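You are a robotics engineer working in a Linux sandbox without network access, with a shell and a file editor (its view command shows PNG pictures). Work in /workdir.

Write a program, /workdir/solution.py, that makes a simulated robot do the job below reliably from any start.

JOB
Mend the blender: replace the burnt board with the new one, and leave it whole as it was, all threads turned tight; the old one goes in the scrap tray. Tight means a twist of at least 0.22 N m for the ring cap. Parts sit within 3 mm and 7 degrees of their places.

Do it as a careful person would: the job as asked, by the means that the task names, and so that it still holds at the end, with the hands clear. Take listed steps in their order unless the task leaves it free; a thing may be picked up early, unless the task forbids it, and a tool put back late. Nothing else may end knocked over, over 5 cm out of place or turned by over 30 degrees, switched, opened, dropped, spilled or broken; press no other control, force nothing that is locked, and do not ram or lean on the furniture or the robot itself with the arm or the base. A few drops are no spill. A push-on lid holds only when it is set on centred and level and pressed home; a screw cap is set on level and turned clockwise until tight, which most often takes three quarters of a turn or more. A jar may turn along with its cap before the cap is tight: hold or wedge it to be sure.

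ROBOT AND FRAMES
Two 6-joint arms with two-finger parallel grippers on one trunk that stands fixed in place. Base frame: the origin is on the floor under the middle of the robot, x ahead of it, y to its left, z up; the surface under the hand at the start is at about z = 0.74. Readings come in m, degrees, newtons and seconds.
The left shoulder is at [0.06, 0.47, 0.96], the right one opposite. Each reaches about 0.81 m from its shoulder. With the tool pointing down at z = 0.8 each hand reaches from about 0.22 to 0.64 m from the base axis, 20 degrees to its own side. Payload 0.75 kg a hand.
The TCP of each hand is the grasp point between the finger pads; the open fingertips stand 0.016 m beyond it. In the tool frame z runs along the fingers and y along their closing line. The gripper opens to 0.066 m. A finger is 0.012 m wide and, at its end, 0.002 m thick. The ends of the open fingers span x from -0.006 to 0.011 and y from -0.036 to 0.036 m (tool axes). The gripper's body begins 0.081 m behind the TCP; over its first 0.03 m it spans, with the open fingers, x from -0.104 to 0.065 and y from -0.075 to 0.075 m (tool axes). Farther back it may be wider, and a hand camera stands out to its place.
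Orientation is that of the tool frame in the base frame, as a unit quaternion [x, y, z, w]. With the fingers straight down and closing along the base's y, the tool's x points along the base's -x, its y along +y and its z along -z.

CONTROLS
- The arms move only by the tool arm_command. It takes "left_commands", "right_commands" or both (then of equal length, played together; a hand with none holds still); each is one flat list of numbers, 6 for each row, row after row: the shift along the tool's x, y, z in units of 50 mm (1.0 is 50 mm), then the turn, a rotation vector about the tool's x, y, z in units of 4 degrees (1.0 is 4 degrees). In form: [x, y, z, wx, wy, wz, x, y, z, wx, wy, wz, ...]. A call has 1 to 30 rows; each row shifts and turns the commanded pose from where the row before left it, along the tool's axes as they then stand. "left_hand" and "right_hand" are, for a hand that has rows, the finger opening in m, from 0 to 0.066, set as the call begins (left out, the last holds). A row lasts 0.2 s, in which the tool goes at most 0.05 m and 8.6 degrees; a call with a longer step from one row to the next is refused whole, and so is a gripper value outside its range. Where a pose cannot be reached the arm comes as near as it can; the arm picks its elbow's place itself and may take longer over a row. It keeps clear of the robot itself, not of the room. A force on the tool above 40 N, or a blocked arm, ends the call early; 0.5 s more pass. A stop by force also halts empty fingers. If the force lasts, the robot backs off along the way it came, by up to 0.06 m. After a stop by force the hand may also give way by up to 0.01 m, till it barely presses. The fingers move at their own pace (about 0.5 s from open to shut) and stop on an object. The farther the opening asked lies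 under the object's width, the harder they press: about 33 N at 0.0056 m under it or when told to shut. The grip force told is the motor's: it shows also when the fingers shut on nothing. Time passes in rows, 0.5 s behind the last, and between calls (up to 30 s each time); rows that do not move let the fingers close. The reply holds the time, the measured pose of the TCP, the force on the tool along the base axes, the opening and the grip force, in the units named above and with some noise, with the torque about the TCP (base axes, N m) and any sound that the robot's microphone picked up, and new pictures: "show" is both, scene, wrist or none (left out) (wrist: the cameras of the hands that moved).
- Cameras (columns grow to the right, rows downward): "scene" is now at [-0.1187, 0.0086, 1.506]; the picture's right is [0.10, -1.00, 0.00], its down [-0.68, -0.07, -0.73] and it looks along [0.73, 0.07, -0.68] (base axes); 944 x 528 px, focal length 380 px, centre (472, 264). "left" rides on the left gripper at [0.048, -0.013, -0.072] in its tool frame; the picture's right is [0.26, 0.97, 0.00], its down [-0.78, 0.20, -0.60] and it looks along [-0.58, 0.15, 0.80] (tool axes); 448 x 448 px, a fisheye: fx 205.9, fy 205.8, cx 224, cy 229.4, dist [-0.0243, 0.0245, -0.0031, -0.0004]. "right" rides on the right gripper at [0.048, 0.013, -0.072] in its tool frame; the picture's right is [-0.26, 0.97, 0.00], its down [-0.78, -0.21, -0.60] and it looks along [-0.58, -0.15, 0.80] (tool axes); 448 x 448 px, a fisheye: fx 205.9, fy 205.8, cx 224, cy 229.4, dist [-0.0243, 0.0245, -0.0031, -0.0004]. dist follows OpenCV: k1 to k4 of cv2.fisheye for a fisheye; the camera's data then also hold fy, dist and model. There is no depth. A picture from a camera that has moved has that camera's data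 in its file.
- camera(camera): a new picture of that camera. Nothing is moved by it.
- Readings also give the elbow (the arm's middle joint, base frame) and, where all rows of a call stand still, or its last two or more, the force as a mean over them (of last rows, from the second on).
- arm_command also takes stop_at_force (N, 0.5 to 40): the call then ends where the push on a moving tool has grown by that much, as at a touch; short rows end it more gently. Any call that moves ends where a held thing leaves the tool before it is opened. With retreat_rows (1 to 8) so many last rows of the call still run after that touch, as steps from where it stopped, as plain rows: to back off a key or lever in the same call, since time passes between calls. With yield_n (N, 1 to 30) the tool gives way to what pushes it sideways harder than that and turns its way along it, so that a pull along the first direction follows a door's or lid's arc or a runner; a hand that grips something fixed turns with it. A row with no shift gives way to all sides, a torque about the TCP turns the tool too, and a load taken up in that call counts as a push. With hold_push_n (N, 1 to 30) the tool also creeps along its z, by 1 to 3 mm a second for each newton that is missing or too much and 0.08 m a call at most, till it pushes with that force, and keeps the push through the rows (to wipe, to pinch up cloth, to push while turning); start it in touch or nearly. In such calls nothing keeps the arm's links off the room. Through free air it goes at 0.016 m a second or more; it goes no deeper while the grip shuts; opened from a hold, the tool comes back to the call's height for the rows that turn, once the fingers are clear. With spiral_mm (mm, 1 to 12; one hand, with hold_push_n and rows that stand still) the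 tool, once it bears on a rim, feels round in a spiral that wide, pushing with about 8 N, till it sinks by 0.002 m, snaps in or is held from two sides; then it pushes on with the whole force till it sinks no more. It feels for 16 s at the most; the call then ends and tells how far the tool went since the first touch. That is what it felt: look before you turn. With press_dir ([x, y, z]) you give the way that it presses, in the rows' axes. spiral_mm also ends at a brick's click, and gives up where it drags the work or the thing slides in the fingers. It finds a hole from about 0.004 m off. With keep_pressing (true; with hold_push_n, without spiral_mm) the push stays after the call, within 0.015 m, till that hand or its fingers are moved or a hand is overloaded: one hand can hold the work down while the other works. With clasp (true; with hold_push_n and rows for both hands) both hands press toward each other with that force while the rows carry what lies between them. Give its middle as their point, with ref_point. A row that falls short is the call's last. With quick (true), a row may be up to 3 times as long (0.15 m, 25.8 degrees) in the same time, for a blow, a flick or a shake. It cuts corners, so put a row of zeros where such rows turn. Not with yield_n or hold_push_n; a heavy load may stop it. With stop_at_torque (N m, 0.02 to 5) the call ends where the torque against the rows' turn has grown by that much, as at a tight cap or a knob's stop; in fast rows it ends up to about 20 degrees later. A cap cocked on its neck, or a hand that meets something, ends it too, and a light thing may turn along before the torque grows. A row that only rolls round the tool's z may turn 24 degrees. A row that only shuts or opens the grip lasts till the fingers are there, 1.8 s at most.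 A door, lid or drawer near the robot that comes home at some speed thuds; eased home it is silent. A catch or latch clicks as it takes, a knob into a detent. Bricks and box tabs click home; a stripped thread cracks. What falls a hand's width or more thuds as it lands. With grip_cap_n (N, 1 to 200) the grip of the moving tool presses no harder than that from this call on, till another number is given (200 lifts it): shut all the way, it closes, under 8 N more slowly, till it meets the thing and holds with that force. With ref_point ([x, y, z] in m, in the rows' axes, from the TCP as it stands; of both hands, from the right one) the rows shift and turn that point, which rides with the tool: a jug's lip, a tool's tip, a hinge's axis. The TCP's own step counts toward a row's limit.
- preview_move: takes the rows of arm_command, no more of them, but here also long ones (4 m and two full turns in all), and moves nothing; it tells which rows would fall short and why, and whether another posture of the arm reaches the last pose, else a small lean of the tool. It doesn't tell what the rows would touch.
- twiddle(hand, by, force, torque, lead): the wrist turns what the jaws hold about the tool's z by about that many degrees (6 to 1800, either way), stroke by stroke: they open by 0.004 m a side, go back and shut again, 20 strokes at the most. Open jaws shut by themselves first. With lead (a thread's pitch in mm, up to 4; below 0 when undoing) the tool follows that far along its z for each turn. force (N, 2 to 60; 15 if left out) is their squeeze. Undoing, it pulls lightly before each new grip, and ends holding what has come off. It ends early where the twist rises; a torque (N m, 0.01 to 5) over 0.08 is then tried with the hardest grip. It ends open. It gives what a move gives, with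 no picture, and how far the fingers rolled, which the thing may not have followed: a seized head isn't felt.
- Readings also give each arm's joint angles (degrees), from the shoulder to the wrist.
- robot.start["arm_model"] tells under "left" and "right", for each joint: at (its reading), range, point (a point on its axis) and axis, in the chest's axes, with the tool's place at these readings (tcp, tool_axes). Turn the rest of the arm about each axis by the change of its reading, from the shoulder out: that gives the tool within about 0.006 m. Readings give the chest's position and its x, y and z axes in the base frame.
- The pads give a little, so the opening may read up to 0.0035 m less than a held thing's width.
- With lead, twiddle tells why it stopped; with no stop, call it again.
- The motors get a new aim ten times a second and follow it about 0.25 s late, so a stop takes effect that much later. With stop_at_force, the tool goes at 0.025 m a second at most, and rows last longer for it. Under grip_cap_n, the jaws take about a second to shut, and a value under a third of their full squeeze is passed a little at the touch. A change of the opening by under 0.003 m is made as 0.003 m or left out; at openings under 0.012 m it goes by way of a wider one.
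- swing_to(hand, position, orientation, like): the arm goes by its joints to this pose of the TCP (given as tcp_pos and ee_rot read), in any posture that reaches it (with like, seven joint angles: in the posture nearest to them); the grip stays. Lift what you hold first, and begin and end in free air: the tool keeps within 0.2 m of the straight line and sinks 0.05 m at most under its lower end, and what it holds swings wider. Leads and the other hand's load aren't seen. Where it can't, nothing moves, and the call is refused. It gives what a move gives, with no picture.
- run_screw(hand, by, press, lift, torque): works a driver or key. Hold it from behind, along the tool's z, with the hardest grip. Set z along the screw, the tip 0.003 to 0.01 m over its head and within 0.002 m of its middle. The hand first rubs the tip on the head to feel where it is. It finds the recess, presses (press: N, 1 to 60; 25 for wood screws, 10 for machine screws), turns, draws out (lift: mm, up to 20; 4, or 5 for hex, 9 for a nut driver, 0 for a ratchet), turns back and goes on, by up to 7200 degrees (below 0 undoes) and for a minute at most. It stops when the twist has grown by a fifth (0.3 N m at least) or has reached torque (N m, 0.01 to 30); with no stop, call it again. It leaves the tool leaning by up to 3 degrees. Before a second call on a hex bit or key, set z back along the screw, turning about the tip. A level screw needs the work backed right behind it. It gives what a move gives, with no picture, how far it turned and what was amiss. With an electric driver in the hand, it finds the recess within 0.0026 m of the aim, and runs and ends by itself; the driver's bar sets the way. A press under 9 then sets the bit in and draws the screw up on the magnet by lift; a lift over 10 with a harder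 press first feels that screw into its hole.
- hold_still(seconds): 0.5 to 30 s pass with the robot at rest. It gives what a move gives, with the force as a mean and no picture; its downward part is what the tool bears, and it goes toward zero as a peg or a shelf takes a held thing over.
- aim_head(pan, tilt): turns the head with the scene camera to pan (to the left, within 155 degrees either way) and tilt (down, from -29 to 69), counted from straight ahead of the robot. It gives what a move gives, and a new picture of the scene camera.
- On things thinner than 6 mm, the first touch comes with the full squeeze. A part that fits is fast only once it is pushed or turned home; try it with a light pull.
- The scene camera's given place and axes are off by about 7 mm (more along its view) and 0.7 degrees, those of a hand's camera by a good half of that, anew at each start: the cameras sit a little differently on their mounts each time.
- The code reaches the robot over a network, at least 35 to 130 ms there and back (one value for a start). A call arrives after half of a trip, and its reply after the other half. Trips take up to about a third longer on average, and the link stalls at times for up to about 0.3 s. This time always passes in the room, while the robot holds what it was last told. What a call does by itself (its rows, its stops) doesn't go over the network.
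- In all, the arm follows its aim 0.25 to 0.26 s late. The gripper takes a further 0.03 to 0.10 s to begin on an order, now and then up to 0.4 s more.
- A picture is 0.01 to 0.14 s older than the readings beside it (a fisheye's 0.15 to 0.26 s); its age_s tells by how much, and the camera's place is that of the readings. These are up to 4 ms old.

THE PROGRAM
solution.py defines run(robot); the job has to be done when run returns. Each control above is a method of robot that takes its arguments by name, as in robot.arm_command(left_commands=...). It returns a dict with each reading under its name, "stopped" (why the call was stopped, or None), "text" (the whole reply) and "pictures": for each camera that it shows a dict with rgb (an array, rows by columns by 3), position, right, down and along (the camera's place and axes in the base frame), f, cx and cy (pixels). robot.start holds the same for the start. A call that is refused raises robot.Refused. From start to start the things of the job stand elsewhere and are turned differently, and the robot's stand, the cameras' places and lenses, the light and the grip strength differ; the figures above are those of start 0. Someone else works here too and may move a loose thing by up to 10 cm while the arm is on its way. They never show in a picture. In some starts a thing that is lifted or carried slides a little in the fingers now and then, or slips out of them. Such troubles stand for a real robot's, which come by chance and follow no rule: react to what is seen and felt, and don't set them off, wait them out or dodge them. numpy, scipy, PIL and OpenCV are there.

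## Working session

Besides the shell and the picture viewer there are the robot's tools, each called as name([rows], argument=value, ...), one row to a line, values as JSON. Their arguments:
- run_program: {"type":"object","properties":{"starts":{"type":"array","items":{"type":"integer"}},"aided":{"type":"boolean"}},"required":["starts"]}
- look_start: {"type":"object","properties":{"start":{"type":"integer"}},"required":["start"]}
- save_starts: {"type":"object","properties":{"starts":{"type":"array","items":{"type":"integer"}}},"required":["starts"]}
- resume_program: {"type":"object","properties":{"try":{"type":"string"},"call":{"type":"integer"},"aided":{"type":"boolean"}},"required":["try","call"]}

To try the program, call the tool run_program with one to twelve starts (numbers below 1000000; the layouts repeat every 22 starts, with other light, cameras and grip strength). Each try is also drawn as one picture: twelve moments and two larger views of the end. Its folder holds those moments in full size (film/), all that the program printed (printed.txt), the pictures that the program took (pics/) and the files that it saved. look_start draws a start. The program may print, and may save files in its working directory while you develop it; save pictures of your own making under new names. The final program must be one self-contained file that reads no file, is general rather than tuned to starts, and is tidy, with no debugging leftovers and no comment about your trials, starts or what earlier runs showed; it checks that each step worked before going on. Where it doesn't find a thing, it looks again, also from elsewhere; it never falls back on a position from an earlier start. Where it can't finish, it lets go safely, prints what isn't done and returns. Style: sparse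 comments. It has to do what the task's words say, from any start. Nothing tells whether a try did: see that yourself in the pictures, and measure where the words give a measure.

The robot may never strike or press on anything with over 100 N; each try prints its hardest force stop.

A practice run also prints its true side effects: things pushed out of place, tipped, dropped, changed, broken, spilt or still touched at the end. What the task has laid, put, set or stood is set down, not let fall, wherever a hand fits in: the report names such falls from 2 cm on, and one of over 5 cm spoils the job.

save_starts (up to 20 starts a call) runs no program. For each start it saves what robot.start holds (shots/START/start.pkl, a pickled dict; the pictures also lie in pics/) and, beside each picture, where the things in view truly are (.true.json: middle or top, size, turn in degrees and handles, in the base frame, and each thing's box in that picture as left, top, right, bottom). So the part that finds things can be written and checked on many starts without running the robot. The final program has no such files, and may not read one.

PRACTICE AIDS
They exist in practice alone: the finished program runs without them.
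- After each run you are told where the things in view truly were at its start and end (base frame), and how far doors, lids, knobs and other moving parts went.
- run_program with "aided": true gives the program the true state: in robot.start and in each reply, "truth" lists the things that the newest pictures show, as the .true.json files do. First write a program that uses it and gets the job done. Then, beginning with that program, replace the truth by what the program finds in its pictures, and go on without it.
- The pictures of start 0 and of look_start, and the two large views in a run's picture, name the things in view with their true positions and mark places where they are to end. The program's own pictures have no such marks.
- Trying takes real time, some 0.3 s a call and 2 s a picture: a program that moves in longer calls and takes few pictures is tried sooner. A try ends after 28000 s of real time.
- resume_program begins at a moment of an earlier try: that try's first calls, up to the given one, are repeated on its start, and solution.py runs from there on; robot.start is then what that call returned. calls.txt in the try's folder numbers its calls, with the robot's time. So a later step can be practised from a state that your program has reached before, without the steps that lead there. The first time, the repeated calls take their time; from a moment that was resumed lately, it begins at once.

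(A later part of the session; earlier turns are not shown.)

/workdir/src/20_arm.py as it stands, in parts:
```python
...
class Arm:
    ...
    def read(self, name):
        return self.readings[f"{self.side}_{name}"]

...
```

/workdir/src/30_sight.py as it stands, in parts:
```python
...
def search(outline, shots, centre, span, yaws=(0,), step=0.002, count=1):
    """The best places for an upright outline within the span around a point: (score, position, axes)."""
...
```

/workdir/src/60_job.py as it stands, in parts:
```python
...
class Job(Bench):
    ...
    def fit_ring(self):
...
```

```bash
cd /workdir && cat src/50_bench.py
```

```text
def tour(arm, number):
    """Varied poses that look down on the arm's side of the table from above all things."""
    for k in range(14 * number, 14 * number + 14):
        a, b, c, d, e = (k * np.sqrt([2, 3, 5, 7, 11]) + 0.5) % 1
        azimuth = HANDED[arm.side] * (55 * a - 5)
        sight = leaning(azimuth + 360 * c, 28 * d)[:, 2]
        R = about(sight, 240 * e - 120) @ turn(np.cross(-EZ, sight)) @ leaning(azimuth, 20 * b - 15)
        yield at_height(SHOULDER[arm.side] + heading(azimuth) * (0.3 + 0.25 * b), 1.05 + 0.04 * d), R


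CELL = 0.01
CELLS = lattice(0.1 + CELL * np.arange(70), -0.5 + CELL * np.arange(130), [TABLE]).reshape(70, 130, 3)
CEILING = lattice(np.arange(0.25, 0.9, 0.03), np.arange(-0.6, 0.7, 0.03), [0.98], [0])
# The robot's own platform overhangs the table: its lower front edge, and its bulk counted from there.
LEDGE = edge(-EY * 0.3, EY * 0.3, PALE, 40)
PLATFORM = np.vstack([lattice([-0.005], np.arange(-0.6, 0.61, 0.015), (0.78, 0.795, 0.81, 0.825), [0.012]),
                      lattice((-0.03, -0.06, -0.09), np.arange(-0.6, 0.61, 0.03), [0.815], [0.025])])


def bare_table(shots, near):
    """The cells that most pictures show in the colour that the table has around the given place."""
    uv = [shot.project(CELLS) for shot in shots]
    shown = np.array([shot.shows(u) for shot, u in zip(shots, uv)])
    hue = np.diff(np.log([shot.sample(u, cv2.blur(shot.image, (3, 3))) + 5 for shot, u in zip(shots, uv)]), axis=-1)
    usual = np.median(hue[shown & (norm((CELLS - near)[..., :2]) < 0.25)], axis=0)
    return (shown & (norm(hue - usual) < 0.22)).sum(0) >= np.maximum(3, 0.4 * shown.sum(0))


class Bench:
    """The two arms and what is known of the things; looking, picking up and putting down."""

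    def __init__(self, robot):
        readings = dict(robot.start)
        self.left, self.right = self.arms = [Arm(robot, readings, side) for side in ("left", "right")]
        nest = np.vstack([box(0.067, 0.075, (-0.008, 0)), box(0.067, 0.107, (-0.02, -0.019))])
        body = np.vstack([drum(0.028, (-0.1, 0)), box(0.006, 0.036, (0, 0.011)) - EX * 0.006,
                          box(0.005, 0.005, (0, 0.09))])
        self.nest = Thing("blender", whole_blender, nest, NEST_TOP, 180, np.vstack([NEST, CROWN]))
        self.body = Thing("open body", open_body, body, BODY_TOP, 360, BODY)
        self.knob = Part("knob", KNOB, PALE, (0.0188, 0.0188), 0.013, 0.004, chrome=True)
        self.ring = Part("ring cap", RING, PALE + LIGHT / 3, (0.0257, 0.0257), 0.012, 0.0035)
        self.shell = Part("shell", SHELL, PALE - LIGHT / 2, (0.0248, 0.0251, 0.028), 0.075, 0.012)
        self.board, self.burnt = Board("new board", GREEN, GOLD), Board("burnt board", -LIGHT, YELLOW)
        self.block = Thing("board block", BLOCK, box(0.044, 0.07, (-0.008, 0)), BLOCK_TOP, 180, BLOCK_EDGES)
        self.tray = Thing("scrap tray", TRAY, TRAY[:, :3] * 0.97, TRAY_TOP, 180)
        self.things = [self.nest, self.body, self.knob, self.ring, self.shell,
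                       self.board, self.burnt, self.block, self.tray]
        self.cloud, self.room = CEILING, np.zeros(CELLS.shape[:2])
        self.tours, self.close_ups = dict.fromkeys(self.arms, 0), []

    def home(self, arm):
        azimuth = -HANDED[arm.side] * 15
        return at_height(SHOULDER[arm.side] + heading(azimuth) * 0.28, 1.08), leaning(azimuth, 0)

    def held(self, arm):
        return next((thing for thing in self.things if thing.arm is arm), None)

    def standing(self, ignored=None):
        return [thing for thing in self.things if thing.p is not None and not thing.arm and thing is not ignored]

    def obstacles(self, ignored=None):
        return np.vstack([self.cloud] + [thing.points() for thing in self.standing(ignored)])

    def surroundings(self, arm):
        return np.vstack([self.obstacles()] + [other.bulk() for other in self.arms if other is not arm])

    def travel(self, arm, pose):
        thing = self.held(arm)
        arm.travel(*pose, self.surroundings(arm), thing and ConvexHull(thing.in_tool(thing.solid)))

    def retire(self, *arms):
        for arm in arms:
            if norm(arm.pose()[0] - self.home(arm)[0]) > 0.025:
                self.travel(arm, self.home(arm))

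    def fits(self, arm, poses, width, obstacles, margin=0.0):
        return arm.reaches(*poses) and all(arm.clearance(arm.solve(*pose), obstacles, width) > margin for pose in poses)

    def look_around(self, arm):
        shots, obstacles = [], np.vstack([self.surroundings(arm), CEILING])
        self.tours[arm] += 1
        for k, pose in enumerate(tour(arm, self.tours[arm] - 1)):
            if self.fits(arm, [pose], OPEN, obstacles, 0.025):
                self.travel(arm, pose)
                arm.grip((OPEN, 0.03)[k % 2])
                shots.append(arm.look())
        self.retire(arm)
        return shots

    def candidates(self, thing, *views):
        """The likeliest places of a thing on the table, apart from those of other things."""
        found = [place for shots, (rough, z, yaws) in product(filter(None, views), thing.looks)
                 for place in search(rough, shots, np.array([0.47, 0.12, z]), (0.3, 0.56), yaws[::2], count=8)]
        places, taken = [], [other.p for other in self.standing(thing) if other is not self.tray]
        if isinstance(thing, Part):
            taken = [point[:3] for other in self.standing(thing) if other is not self.block for point in other.points()]
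        elif thing is self.block:
            taken = list(self.nest.points()[:, :3])
        for _, p, R in sorted(found, key=lambda place: -place[0]):
            if (norm((np.reshape(taken, (-1, 3)) - p) * FLAT) > 0.018).all():
                taken.append(p)
                places.append((p, R if thing.period else level(thing.R)))
        return places

    def spot_blender(self, shots):
        """The pose of the nest; from afar it looks much the same when turned by a quarter."""
        p, R = self.candidates(self.nest, shots)[0]
        turns = [about(EZ, bearing(R[:, 0]) % 90 - yaw) for yaw in (0, 90)]
        guesses = product(p + lattice(*[(-0.015, 0, 0.015)] * 2, [0]), turns)
        support, p, R = best_fit(self.nest.outline, shots, guesses, [0.008, 0.008, 0.003, 0.3, 0.3, 8])
        if support < 0.35:
            raise Trouble("the blender is not to be seen")
        return p, R

    def survey(self):
        """Calibrates both arms, puts them in one frame, and finds the things and the free table."""
        clouds, views, bare = [], [], False
        for arm in self.arms:
            arm.swing(arm.solve(*self.home(arm)))
        for arm in self.arms:
            shots = self.look_around(arm)
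            cloud = calibrate(arm, shots)
            p, R = self.spot_blender(shots)
            if arm is self.left:
                self.nest.p, self.nest.R = at_height(p, NEST_TOP), level(R)
            arm.shift += self.nest.p - p
            clouds.append(cloud + self.nest.p - p)
            views.append(shots)
            bare = bare | bare_table(shots, self.nest.p)
        self.room = cv2.distanceTransform(np.pad(np.uint8(bare), 1), cv2.DIST_L2, 5)[1:-1, 1:-1] * CELL
        for part, top in ((self.body, BODY_TOP), (self.shell, SHELL_TOP), (self.ring, RING_TOP), (self.knob, KNOB_TOP)):
            part.p, part.R = at_height(self.nest.p, top), self.nest.R
        for thing, seen in ((self.block, views[:1]), (self.tray, views[1:]), (self.board, views)):
            thing.p, thing.R = self.candidates(thing, *seen)[0]
        cloud = np.vstack(clouds)
        cloud = cloud[(cloud[:, 2] > TABLE + 0.025) & (cloud[:, 0] > 0.25)]
        known = np.vstack([thing.points()[:, :3] for thing in self.standing()])
        cloud = cloud[(KDTree(known).query(cloud)[0] > 0.03) & (KDTree(cloud).query(cloud, 5)[0][:, -1] < 0.025)]
        guesses = [(np.array([x, 0.1, 0.776]), np.eye(3)) for x in (0.18, 0.16, 0.2)]
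        front = best_fit(LEDGE, views[0], guesses, [0.02, 0, 0.002, 0, 0, 3])[1][0]
        self.cloud = np.vstack([balls(cloud, 0.015), PLATFORM + [front, 0, 0, 0]])

    def vantages(self, arm, thing):
        """Two poses from which the hand camera looks steeply down on a thing; others after each search in vain."""
        obstacles, azimuth, options = self.surroundings(arm), arm.outward(thing.p), []
        screens = obstacles[norm(obstacles[:, :3] - thing.p) > 0.04]
        best = unit(EZ + heading(137.5 * thing.searches) * min(thing.searches, 0.5))
        ways = product((0.07, 0.11, 0.16, 0.24), (0, 15, 30, 45), (0, 45, -45), (0, 60, -60, 130, -130))
        for back, lean, swing, roll in ways:
            R = leaning(azimuth + swing, lean, roll)
            p = thing.p - R @ [0.005, 0, back]
            sight = p + R @ arm.eye[0] - thing.p
            cost = np.degrees(np.arccos(unit(sight) @ best)) + 200 * back + 0.03 * abs(roll - swing) + 0.1 * lean
            options.append((cost, (p, R), sight))
        chosen = []
        for _, pose, sight in sorted(options, key=lambda option: option[0]):
            apart = all(unit(sight) @ unit(other) < 0.92 for _, other in chosen)
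            if apart and self.fits(arm, [pose], OPEN, obstacles, 0.015):
                seen = screens[:, :3] - thing.p
                if norm(seen - np.clip(seen @ sight / (sight @ sight), 0, 1)[:, None] * sight).min() > 0.015:
                    chosen.append((pose, sight))
                    if len(chosen) == 2:
                        return [pose for pose, _ in chosen]
        return []

    def inspect(self, arm, thing):
        """Measures a thing's pose from near; tells whether it is there."""
        self.retire(*[other for other in self.arms if other is not arm])
        self.close_ups = []
        for pose in self.vantages(arm, thing):
            self.travel(arm, pose)
            if not self.close_ups:
                arm.grip(OPEN)
            self.close_ups.append(arm.look())
        return bool(self.close_ups) and thing.measure(self.close_ups)

    def whereabouts(self, thing):
        """Places to look for a thing: where it was, what is seen from there, and what is seen on looking around."""
        yield thing.p, thing.R
        yield from self.candidates(thing, self.close_ups)[:2]
        self.retire(*self.arms)
        yield from self.candidates(thing, *[self.look_around(arm) for arm in self.arms])[:4]

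    def find(self, thing, arm=None):
        """Finds a thing and measures its pose with the given arm's camera or else the nearer one's."""
        last = thing.p, thing.R
        for thing.p, thing.R in self.whereabouts(thing):
            leftish = norm(thing.p - SHOULDER["left"]) < norm(thing.p - SHOULDER["right"]) + 0.05
            thing.seen_by = arm or (self.left if leftish else self.right)
            if self.inspect(thing.seen_by, thing):
                thing.searches = 0
                return
        (thing.p, thing.R), thing.searches = last, thing.searches + 1
        raise Trouble(f"the {thing.name} is not to be found")

    def glance(self, shot, thing, height=0.0007):
        """Corrects a thing's pose by one picture. Glare may hide it: a place where it was found anew is trusted."""
        if not thing.fit([shot], [(thing.p, thing.R)], [0.002, 0.002, height, 0.4, 0.4, 1.5], 0.33):
            before, thing.missed_at = thing.missed_at, thing.p
            if norm(thing.p - before) > 0.004:
                raise Trouble(f"the {thing.name} is not where it was")

    def check_hold(self, thing):
        """Makes sure that a thing is still in the fingers, and measures how it sits there; returns the picture."""
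        arm, shot = thing.arm, thing.arm.look()
        if not thing.gripped():
            raise Trouble(f"the {thing.name} has left the fingers")
        thing.centre()
        thing.follow()
        thing.measure_held(shot)
        thing.attach(arm)
        return shot

    def take(self, arm, thing, grasp, aim=None):
        """Comes down on a thing from above and grips it, aiming with the hand camera at it or at what it stands in."""
        aim, (least, most) = aim or thing, thing.span(grasp)
        self.travel(arm, raised(hand(thing.p, thing.R, grasp), 0.04))
        arm.grip(thing.opening(grasp))
        arm.settle(*raised(hand(thing.p, thing.R, grasp), 0.032), 0.003)
        before = aim.p
        self.glance(arm.look(), aim)
        if aim is not thing:
            thing.p = thing.p + aim.p - before
        pose = hand(thing.p, thing.R, grasp)
        arm.settle(*raised(pose, 0.018), 0.002)
        flat = isinstance(thing, Board) and attitude(thing.R[:, 2]) == 180
        goal, highest = (-0.002, 0.007) if flat else (0, 0.004)
        if arm.lower(*pose, goal) > highest:
            raise Trouble(f"the fingers do not get down beside the {thing.name}")
        arm.relax()
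        width = arm.grip(0)
        if not least - 0.007 < width < most + 0.003:
            thing.seated &= width > 0.012
            raise Trouble(f"the fingers have not got the {thing.name}")
        arm.relax()
        thing.attach(arm)
        thing.width = min(width, least)

    def lift(self, thing, way, step=0.006):
        arm = thing.arm
        arm.clearing = arm.pose()[0] + way, arm.pose()[1]
        arm.line(*arm.clearing, step)
        if not thing.gripped():
            raise Trouble(f"the {thing.name} has left the fingers")
        thing.seated = False

    def let_go(self, thing, p, R, seated=True):
        """Leaves a thing in the given pose."""
        arm = thing.arm
        thing.p, thing.R, thing.seated, thing.arm = p, R, seated, None
        arm.loosen()
        arm.rise(arm.pose()[0][2] + 0.033)

    def put(self, thing, p, R, into=None):
        """Sets a thing down by touch."""
        arm = thing.arm
        self.travel(arm, raised(hand(p, R, thing.grasp), 0.045))
        shot = self.check_hold(thing)
        if into:
            self.glance(shot, into, 0.002)
        pose = hand(p, R, thing.grasp)
        arm.settle(*raised(pose, 0.016), 0.003)
        if arm.lower(*pose, -0.016) > 0.014:
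            raise Trouble(f"the {thing.name} does not get down")
        self.let_go(thing, p, R, False)

    def spots(self, near, room, ignored=None):
        """Free places on the table, the nearest first."""
        cells = CELLS[::3, ::3][self.room[::3, ::3] > 0.055]
        taken = np.vstack([thing.points()[:, :2] for thing in self.standing(ignored)])
        cells = cells[KDTree(taken).query(cells[:, :2])[0] > room]
        return cells[norm((cells - near)[:, :2]).argsort()]
```

```bash
cd /workdir && python - <<'E'
import cv2,glob,numpy as np,os
def last(d,n):
    fs=sorted(glob.glob(d+'/pics/*_left.png'),key=lambda f:int(os.path.basename(f).split('_')[0]))
    return fs[-n:]
rows=[]
for s in (328,329,333):
    fs=last('runs/095_start%d'%s,2)
    ims=[cv2.resize(cv2.imread(f)[100:340,100:360],None,fx=2,fy=2,interpolation=cv2.INTER_CUBIC) for f in fs]
    rows.append(np.vstack(ims))
cv2.imwrite('/tmp/end.png',np.hstack(rows))
E
```

```text
(no output)
```

View /tmp/end.png

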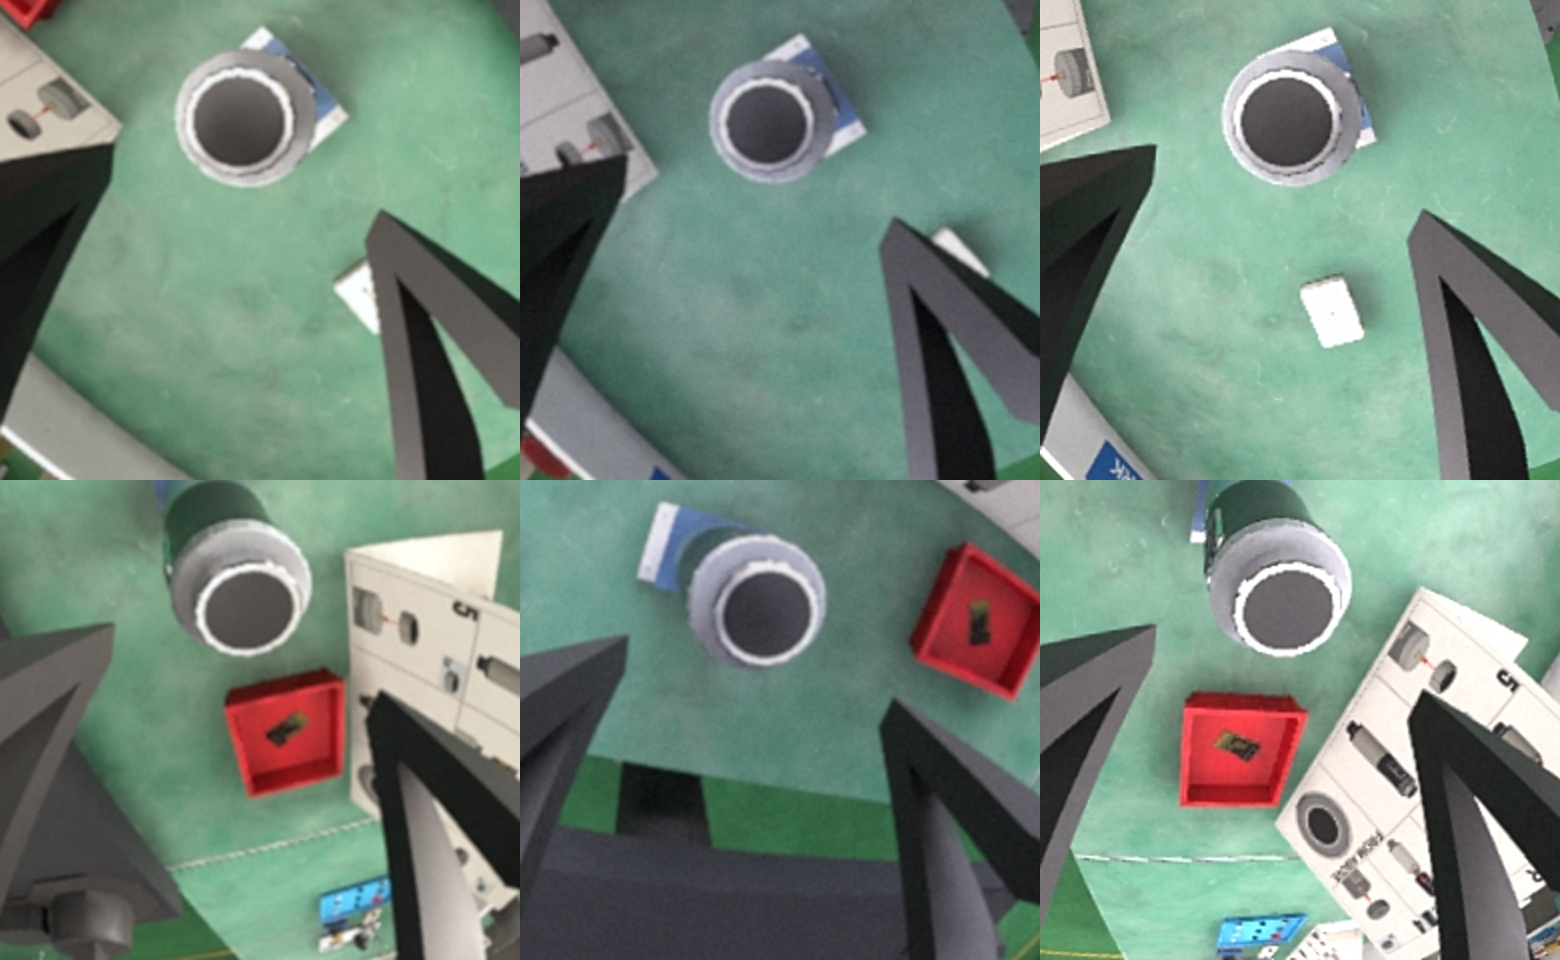

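run_program(starts=[337,338,339,340,341,342,343,344,345,346,347,348])

```text
start 337: the program ran to its end; ended at 2069 s after 1032 calls; force stops 0; side effects: none; picture: runs/096_start337/film.png
truly, at the start (base frame, m): new board middle [0.534, 0.157, 0.744], turned -180.0 degrees; handle shell middle [0.42, 0.12, 0.903], turned -90.0 degrees; ring cap middle [0.42, 0.12, 0.947], turned -90.0 degrees; top knob middle [0.42, 0.12, 0.96], turned -90.0 degrees; scrap tray top [0.46, -0.18, 0.744], turned -90.0 degrees; blender body middle [0.42, 0.12, 0.854], turned -90.0 degrees; scrap tray middle [0.46, -0.18, 0.757], turned -90.0 degrees
truly, at the end (base frame, m): handle shell middle [0.42, 0.12, 0.903], turned -87.0 degrees; ring cap middle [0.42, 0.12, 0.947], turned 72.0 degrees; top knob middle [0.42, 0.12, 0.96], turned -90.0 degrees; burnt board middle [0.465, -0.177, 0.749], turned 126.0 degrees; scrap tray top [0.46, -0.18, 0.744], turned -90.0 degrees; board block middle [0.48, 0.32, 0.748], turned -91.0 degrees
scrap_burnt: the right arm cannot reach [ 0.467 -0.181  0.797]

start 338: the program ran to its end; ended at 1916 s after 974 calls; force stops 0; side effects: none; picture: runs/096_start338/film.png
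truly, at the start (base frame, m): new board middle [0.441, 0.385, 0.744], turned 62.0 degrees; handle shell middle [0.52, 0.17, 0.903], turned -90.0 degrees; ring cap middle [0.52, 0.17, 0.947], turned -90.0 degrees; top knob middle [0.52, 0.17, 0.96], turned -90.0 degrees; scrap tray top [0.56, -0.13, 0.744], turned -90.0 degrees; blender body middle [0.52, 0.17, 0.854], turned -90.0 degrees
truly, at the end (base frame, m): handle shell middle [0.52, 0.17, 0.903], turned -91.0 degrees; ring cap middle [0.52, 0.17, 0.947], turned 70.0 degrees; top knob middle [0.52, 0.17, 0.96], turned -90.0 degrees; burnt board middle [0.559, -0.126, 0.749], turned 126.0 degrees; scrap tray top [0.561, -0.131, 0.744], turned -90.0 degrees

start 339: the program ran to its end; ended at 1949 s after 1013 calls; force stops 0; side effects: none; picture: runs/096_start339/film.png
truly, at the start (base frame, m): new board middle [0.51, 0.174, 0.744], turned -121.0 degrees; handle shell middle [0.47, 0.07, 0.903], turned -90.0 degrees; ring cap middle [0.47, 0.07, 0.947], turned -90.0 degrees; top knob middle [0.47, 0.07, 0.96], turned -90.0 degrees; scrap tray top [0.51, -0.23, 0.744], turned -90.0 degrees; blender body middle [0.47, 0.07, 0.854], turned -90.0 degrees; scrap tray middle [0.51, -0.23, 0.757], turned -90.0 degrees
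truly, at the end (base frame, m): handle shell middle [0.47, 0.07, 0.903], turned -95.0 degrees; ring cap middle [0.47, 0.07, 0.947], turned 35.0 degrees; top knob middle [0.47, 0.07, 0.96], turned -90.0 degrees; burnt board middle [0.514, -0.227, 0.749], turned 119.0 degrees; scrap tray top [0.51, -0.23, 0.744], turned -90.0 degrees

start 340: the program ran to its end; ended at 2140 s after 1102 calls; force stops 0; side effects: none; picture: runs/096_start340/film.png
truly, at the start (base frame, m): new board middle [0.354, 0.262, 0.744], turned -95.0 degrees; handle shell middle [0.47, 0.17, 0.903], turned -90.0 degrees; ring cap middle [0.47, 0.17, 0.947], turned -90.0 degrees; top knob middle [0.47, 0.17, 0.96], turned -90.0 degrees; scrap tray top [0.51, -0.13, 0.744], turned -90.0 degrees; blender body middle [0.47, 0.17, 0.854], turned -90.0 degrees; scrap tray middle [0.51, -0.13, 0.757], turned -90.0 degrees; board block middle [0.53, 0.37, 0.748], turned -90.0 degrees
truly, at the end (base frame, m): handle shell middle [0.47, 0.17, 0.903], turned -93.0 degrees; ring cap middle [0.47, 0.17, 0.947], turned 7.0 degrees; top knob middle [0.47, 0.17, 0.96], turned -90.0 degrees; burnt board middle [0.512, -0.128, 0.749], turned 172.0 degrees; scrap tray top [0.51, -0.13, 0.744], turned -90.0 degrees; board block middle [0.531, 0.37, 0.748], turned -91.0 degrees
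scrap_burnt: right arm: stopped in row 6 (right hand): the held thing left the tool; the commanded pose is now the measured one

start 341: the program ran to its end; ended at 2056 s after 1014 calls; force stops 0; side effects: none; picture: runs/096_start341/film.png
truly, at the start (base frame, m): new board middle [0.391, 0.204, 0.744], turned 148.0 degrees; handle shell middle [0.47, 0.17, 0.903], turned -90.0 degrees; ring cap middle [0.47, 0.17, 0.947], turned -90.0 degrees; top knob middle [0.47, 0.17, 0.96], turned -90.0 degrees; scrap tray top [0.51, -0.13, 0.744], turned -90.0 degrees; blender body middle [0.47, 0.17, 0.854], turned -90.0 degrees; board block middle [0.53, 0.37, 0.748], turned -90.0 degrees; scrap tray middle [0.51, -0.13, 0.757], turned -90.0 degrees
truly, at the end (base frame, m): handle shell middle [0.47, 0.17, 0.903], turned -88.0 degrees; ring cap middle [0.47, 0.17, 0.947], turned 58.0 degrees; top knob middle [0.47, 0.17, 0.96], turned -90.0 degrees; burnt board middle [0.513, -0.131, 0.749], turned 173.0 degrees; scrap tray top [0.51, -0.13, 0.744], turned -90.0 degrees; board block middle [0.532, 0.37, 0.748], turned -91.0 degrees

start 342: the program ran to its end; ended at 2285 s after 1218 calls; force stops 0; side effects: none; picture: runs/096_start342/film.png
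truly, at the start (base frame, m): new board middle [0.395, 0.411, 0.744], turned 113.0 degrees; handle shell middle [0.42, 0.22, 0.903], turned -90.0 degrees; ring cap middle [0.42, 0.22, 0.947], turned -90.0 degrees; top knob middle [0.42, 0.22, 0.96], turned -90.0 degrees; scrap tray top [0.46, -0.08, 0.744], turned -90.0 degrees; blender body middle [0.42, 0.22, 0.854], turned -90.0 degrees
truly, at the end (base frame, m): handle shell middle [0.42, 0.22, 0.903], turned -87.0 degrees; ring cap middle [0.42, 0.22, 0.947], turned 71.0 degrees; top knob middle [0.42, 0.22, 0.96], turned -90.0 degrees; burnt board middle [0.466, -0.082, 0.749], turned 167.0 degrees; scrap tray top [0.463, -0.08, 0.744], turned -90.0 degrees; board block middle [0.477, 0.42, 0.748], turned -91.0 degrees; blender body middle [0.42, 0.22, 0.854], turned -90.0 degrees

start 343: the program ran to its end; ended at 2164 s after 1073 calls; force stops 0; side effects: none; picture: runs/096_start343/film.png
truly, at the start (base frame, m): new board middle [0.515, 0.181, 0.744], turned -76.0 degrees; handle shell middle [0.42, 0.12, 0.903], turned -90.0 degrees; ring cap middle [0.42, 0.12, 0.947], turned -90.0 degrees; top knob middle [0.42, 0.12, 0.96], turned -90.0 degrees; scrap tray top [0.46, -0.18, 0.744], turned -90.0 degrees; blender body middle [0.42, 0.12, 0.854], turned -90.0 degrees; board block middle [0.48, 0.32, 0.748], turned -90.0 degrees; scrap tray middle [0.46, -0.18, 0.757], turned -90.0 degrees
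truly, at the end (base frame, m): handle shell middle [0.42, 0.12, 0.903], turned -87.0 degrees; ring cap middle [0.42, 0.12, 0.947], turned 72.0 degrees; top knob middle [0.42, 0.12, 0.96], turned -90.0 degrees; burnt board middle [0.462, -0.18, 0.749], turned 127.0 degrees; scrap tray top [0.46, -0.18, 0.744], turned -90.0 degrees; board block middle [0.479, 0.319, 0.748], turned -91.0 degrees
scrap_burnt: the burnt board is not where it was

start 344: the program ran to its end; ended at 2354 s after 1249 calls; force stops 0; side effects: none; picture: runs/096_start344/film.png
truly, at the start (base frame, m): new board middle [0.604, 0.15, 0.744], turned -30.0 degrees; handle shell middle [0.47, 0.12, 0.903], turned -90.0 degrees; ring cap middle [0.47, 0.12, 0.947], turned -90.0 degrees; top knob middle [0.47, 0.12, 0.96], turned -90.0 degrees; scrap tray top [0.51, -0.18, 0.744], turned -90.0 degrees; blender body middle [0.47, 0.12, 0.854], turned -90.0 degrees; scrap tray middle [0.51, -0.18, 0.757], turned -90.0 degrees; board block middle [0.53, 0.32, 0.748], turned -90.0 degrees
truly, at the end (base frame, m): handle shell middle [0.47, 0.119, 0.903], turned -91.0 degrees; ring cap middle [0.47, 0.12, 0.947], turned 37.0 degrees; top knob middle [0.47, 0.12, 0.96], turned -90.0 degrees; burnt board middle [0.514, -0.177, 0.749], turned 122.0 degrees; scrap tray top [0.51, -0.18, 0.744], turned -90.0 degrees; board block middle [0.528, 0.32, 0.748], turned -91.0 degrees

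start 345: the program ran to its end; ended at 2065 s after 1024 calls; force stops 0; side effects: none; picture: runs/096_start345/film.png
truly, at the start (base frame, m): new board middle [0.301, 0.239, 0.744], turned -10.0 degrees; handle shell middle [0.42, 0.12, 0.903], turned -90.0 degrees; ring cap middle [0.42, 0.12, 0.947], turned -90.0 degrees; top knob middle [0.42, 0.12, 0.96], turned -90.0 degrees; scrap tray top [0.46, -0.18, 0.744], turned -90.0 degrees; blender body middle [0.42, 0.12, 0.854], turned -90.0 degrees; scrap tray middle [0.46, -0.18, 0.757], turned -90.0 degrees; board block middle [0.48, 0.32, 0.748], turned -90.0 degrees
truly, at the end (base frame, m): handle shell middle [0.42, 0.12, 0.903], turned -91.0 degrees; ring cap middle [0.42, 0.12, 0.947], turned 46.0 degrees; top knob middle [0.42, 0.12, 0.96], turned -90.0 degrees; burnt board middle [0.463, -0.179, 0.749], turned 126.0 degrees; scrap tray top [0.46, -0.18, 0.744], turned -90.0 degrees; board block middle [0.481, 0.319, 0.748], turned -90.0 degrees

start 346: the program ran to its end; ended at 1968 s after 1012 calls; force stops 0; side effects: none; picture: runs/096_start346/film.png
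truly, at the start (base frame, m): new board middle [0.612, 0.379, 0.744], turned -126.0 degrees; handle shell middle [0.42, 0.17, 0.903], turned -90.0 degrees; ring cap middle [0.42, 0.17, 0.947], turned -90.0 degrees; top knob middle [0.42, 0.17, 0.96], turned -90.0 degrees; scrap tray top [0.46, -0.13, 0.744], turned -90.0 degrees; blender body middle [0.42, 0.17, 0.854], turned -90.0 degrees; board block middle [0.48, 0.37, 0.748], turned -90.0 degrees
truly, at the end (base frame, m): handle shell middle [0.42, 0.17, 0.903], turned -87.0 degrees; ring cap middle [0.42, 0.17, 0.947], turned -129.0 degrees; top knob middle [0.42, 0.17, 0.96], turned -93.0 degrees; burnt board middle [0.464, -0.127, 0.749], turned 131.0 degrees; scrap tray top [0.46, -0.13, 0.744], turned -90.0 degrees; board block middle [0.479, 0.37, 0.748], turned -92.0 degrees

start 347: the program ran to its end; ended at 2031 s after 1049 calls; force stops 0; side effects: none; picture: runs/096_start347/film.png
truly, at the start (base frame, m): new board middle [0.364, -0.015, 0.744], turned 169.0 degrees; handle shell middle [0.37, 0.12, 0.903], turned -90.0 degrees; ring cap middle [0.37, 0.12, 0.947], turned -90.0 degrees; top knob middle [0.37, 0.12, 0.96], turned -90.0 degrees; scrap tray top [0.41, -0.18, 0.744], turned -90.0 degrees; blender body middle [0.37, 0.12, 0.854], turned -90.0 degrees; scrap tray middle [0.41, -0.18, 0.757], turned -90.0 degrees; board block middle [0.43, 0.32, 0.748], turned -90.0 degrees
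truly, at the end (base frame, m): handle shell middle [0.37, 0.119, 0.903], turned -91.0 degrees; ring cap middle [0.37, 0.12, 0.947], turned -3.0 degrees; top knob middle [0.37, 0.12, 0.96], turned -89.0 degrees; burnt board middle [0.413, -0.179, 0.749], turned 131.0 degrees; scrap tray top [0.41, -0.18, 0.744], turned -90.0 degrees; board block middle [0.429, 0.32, 0.748], turned -91.0 degrees

start 348: the program ran to its end; ended at 2160 s after 1126 calls; force stops 0; side effects: none; picture: runs/096_start348/film.png
truly, at the start (base frame, m): new board middle [0.576, 0.235, 0.744], turned -101.0 degrees; handle shell middle [0.47, 0.12, 0.903], turned -90.0 degrees; ring cap middle [0.47, 0.12, 0.947], turned -90.0 degrees; top knob middle [0.47, 0.12, 0.96], turned -90.0 degrees; scrap tray top [0.51, -0.18, 0.744], turned -90.0 degrees; blender body middle [0.47, 0.12, 0.854], turned -90.0 degrees; scrap tray middle [0.51, -0.18, 0.757], turned -90.0 degrees; board block middle [0.53, 0.32, 0.748], turned -90.0 degrees
truly, at the end (base frame, m): handle shell middle [0.47, 0.12, 0.903], turned -92.0 degrees; ring cap middle [0.47, 0.12, 0.947], turned 56.0 degrees; top knob middle [0.47, 0.12, 0.96], turned 57.0 degrees; burnt board middle [0.513, -0.178, 0.749], turned 123.0 degrees; scrap tray top [0.51, -0.18, 0.744], turned -90.0 degrees; board block middle [0.528, 0.32, 0.748], turned -92.0 degrees
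remove_knob: left arm: stopped in row 11 (left hand): the held thing left the tool; the commanded pose is now the measured one
```

```bash
cd /workdir
cat > dev/yaws3.py <<'E'
import sys,glob,re
for d in sorted(sum([glob.glob('/workdir/runs/%s_*'%a) for a in sys.argv[1:]],[])):
    t=open(d+'/log.txt').read()
    m=re.search(r'CHECKPOINT fit_ring(.*)CHECKPOINT fit_knob',t,re.S)
    if not m: continue
    tot=0;T=[]
    for l in m.group(1).splitlines():
        l=l.strip()
        k=re.search(r'(-?\d+) (-?\d+) off .*T6 (-?[\d.]+).* w ([\d.]+)',l)
        if l.startswith('wind ->') and k and float(k[4])<.06:
            a,b=int(k[1]),int(k[2]);tot+=a-b
            if float(k[3])<-.42: T.append((tot,float(k[3])))
    y=re.findall(r'(?:let_go|find) -> None ring cap.*TRUE \[.*?\] yaw (-?\d+)',m.group(1))
    print(d.split('/')[-1].ljust(13),y,tot,T[-4:])
E
python dev/yaws3.py 081 083 084 092 093 094; for s in 346 347 340 345; do ls runs/096_start$s/pics | grep png | sort -n | tail -16 | tr '\n' ' '; echo; done
```

```text
081_start176  ['143', '83', '83', '71', '71'] 1102 [(1100, -0.5), (1104, -0.47)]
081_start177  ['97', '52', '52', '15', '15'] 1126 [(1120, -0.44), (1128, -0.53)]
081_start178  ['123', '84', '84', '53', '53'] 1118 [(1116, -0.44), (1120, -0.52)]
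081_start179  ['126', '85', '85', '67', '67'] 1114 [(820, -0.43), (1112, -0.65), (1116, -0.74)]
081_start180  ['128', '86', '86', '9', '9'] 1166 [(1164, -0.48), (1168, -0.55)]
081_start181  ['123', '79', '79', '58', '58'] 1110 [(1108, -0.46), (1112, -0.63)]
081_start183  ['124', '77', '77', '64', '64'] 1098 [(1096, -0.48), (1100, -0.5)]
081_start184  ['136', '87', '87', '56', '56'] 1118 [(1112, -0.44), (1120, -0.5)]
081_start186  ['121', '84', '84', '50', '50'] 1126 [(1120, -0.48), (1128, -0.49)]
081_start188  ['153', '83', '83', '70', '70'] 1102 [(1096, -0.45), (1104, -0.57)]
081_start192  ['148', '81', '81', '70', '70'] 1098 [(1096, -0.43), (1100, -0.45)]
081_start193  ['150', '83', '83', '-6', '-6'] 1174 [(1172, -0.47), (1176, -0.51)]
083_start217  ['147', '95', '95', '64', '64'] 1126 [(1124, -0.45), (1128, -0.46)]
083_start220  ['141', '82', '82', '50', '50'] 1118 [(1116, -0.44), (1120, -0.66)]
083_start221  ['128', '83', '83', '49', '49'] 1118 [(1116, -0.53), (1120, -0.47)]
083_start223  ['125', '86', '86', '55', '55'] 1118 [(1116, -0.44), (1120, -0.52)]
083_start227  ['135', '78', '78', '66', '66'] 1098 [(1096, -0.43), (1100, -0.51)]
083_start229  ['120', '76', '76', '59', '59'] 1106 [(1104, -0.49), (1108, -0.55)]
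083_start232  ['155', '85', '85', '73', '73'] 1098 [(1096, -0.45), (1100, -0.48)]
083_start237  ['152', '87', '87', '57', '57'] 1118 [(1120, -0.51)]
083_start240  ['139', '94', '94', '64', '64'] 1118 [(1116, -0.48), (1120, -0.43)]
083_start241  ['141', '87', '87', '83', '83'] 1094 [(1092, -0.51), (1096, -0.65)]
084_start243  ['81', '61', '61', '120', '120', '-10', '-10', '51', '51', '109', '109', '79', '79'] 1958 [(1956, -0.51), (1960, -0.54)]
084_start244  ['122', '84', '84', '50', '50'] 1126 [(1120, -0.47), (1128, -0.49)]
084_start245  ['128', '88', '88', '73', '73'] 1106 [(1104, -0.95), (1108, -0.54)]
084_start247  ['123', '80', '80', '65', '65'] 1102 [(1100, -0.48), (1104, -0.53)]
084_start248  ['122', '101', '29', '29', '84', '84', '53', '53'] 1114 [(1112, -0.53), (1116, -0.58)]
084_start254  ['151', '82', '82', '47', '47'] 1126 [(1128, -0.45)]
084_start255  ['126', '126', '83', '83', '68', '68'] 1102 [(1092, -0.45), (1104, -0.53)]
084_start258  ['134', '81', '81', '6', '6'] 1162 [(1160, -0.47), (1164, -0.55)]
092_start0    ['146', '110', '87', '87', '58', '58'] 1129 [(1128, -0.5), (1132, -0.59)]
092_start1    ['126', '90', '79', '79', '-167', '-167', '66', '66', '-9', '-9', '-41', '-41', '19', '19', '6', '6'] 1901 [(20, -0.49), (1900, -0.45), (1904, -0.43)]
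092_start11   ['133', '111', '83', '83', '69', '69'] 1101 [(1100, -0.52), (1104, -0.54)]
092_start2    ['123', '84', '84', '55', '55'] 1117 [(1116, -0.46), (1120, -0.48)]
092_start3    ['127', '114', '108', '108', '95', '95', '-9', '-9'] 1189 [(1188, -0.5), (1192, -0.5)]
092_start5    ['83', '66', '66', '122', '122', '-14', '-14', '-10', '-10', '36', '36', '97', '97', '84', '84'] 1949 [(1948, -0.45), (1952, -0.47)]
092_start6    ['-15', '-47', '-47', '-78', '-78'] 1125 [(1120, -0.48), (1128, -0.49)]
092_start7    ['123', '113', '79', '79', '69', '69'] 1093 [(1092, -0.44), (1096, -0.5)]
092_start8    ['125', '101', '82', '82', '53', '53'] 1125 [(1120, -0.45)]
093_start12   ['144', '85', '85', '73', '73'] 1109 [(1096, -0.47), (1112, -0.51)]
093_start13   ['143', '73', '73', '46', '46'] 1117 [(1116, -0.44), (1120, -0.45)]
093_start14   ['122', '83', '83', '49', '49'] 1117 [(1116, -0.47), (1120, -0.43)]
093_start15   ['134', '81', '81', '55', '55'] 1109 [(1108, -0.54), (1112, -0.55)]
093_start16   ['148', '80', '80', '67', '67'] 1101 [(1100, -0.5), (1104, -0.54)]
093_start17   ['149', '85', '85', '73', '73'] 1105 [(1104, -0.44), (1108, -0.52)]
093_start18   ['89', '79', '79', '49', '49'] 1117 [(1116, -0.49), (1120, -0.51)]
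093_start19   ['137', '101', '79', '79', '60', '60'] 1105 [(1104, -0.48), (1108, -0.52)]
094_start20   ['102', '91', '72', '72'] 1109 [(1104, -0.48), (1112, -0.56)]
094_start21   ['29', '16', '2', '2', '63', '63', '-95', '-95', '77', '77', '136', '136', '119', '119'] 1945 [(1944, -0.57), (1948, -0.54)]
094_start4    ['126', '85', '85', '63', '63'] 1113 [(1112, -0.89), (1116, -0.78)]
094_start9    ['22', '-5', '-5', '164', '164', '40', '40', '-10', '-10', '-9', '-9', '46', '46', '27', '27'] 1829 [(1144, -0.57), (1828, -0.48), (1832, -0.52)]
759_left.png 764_left.png 780_left.png 796_left.png 800_left.png 805_left.png 1000_left.png 1004_left.png 1009_left.png 1014_left.png 1019_left.png 1033_left.png 1047_left.png 1051_left.png 1065_left.png 1070_left.png 
773_left.png 789_left.png 807_left.png 811_left.png 816_left.png 1032_left.png 1037_left.png 1042_left.png 1046_left.png 1051_left.png 1067_left.png 1072_left.png 1086_left.png 1091_left.png 1105_left.png 1109_left.png 
833_left.png 838_left.png 853_left.png 871_left.png 875_left.png 881_left.png 1092_left.png 1096_left.png 1102_left.png 1106_left.png 1111_left.png 1125_left.png 1138_left.png 1142_left.png 1158_left.png 1162_left.png 
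774_left.png 779_left.png 794_left.png 812_left.png 816_left.png 821_left.png 1016_left.png 1020_left.png 1025_left.png 1029_left.png 1034_left.png 1050_left.png 1064_left.png 1068_left.png 1083_left.png 1087_left.png 
```

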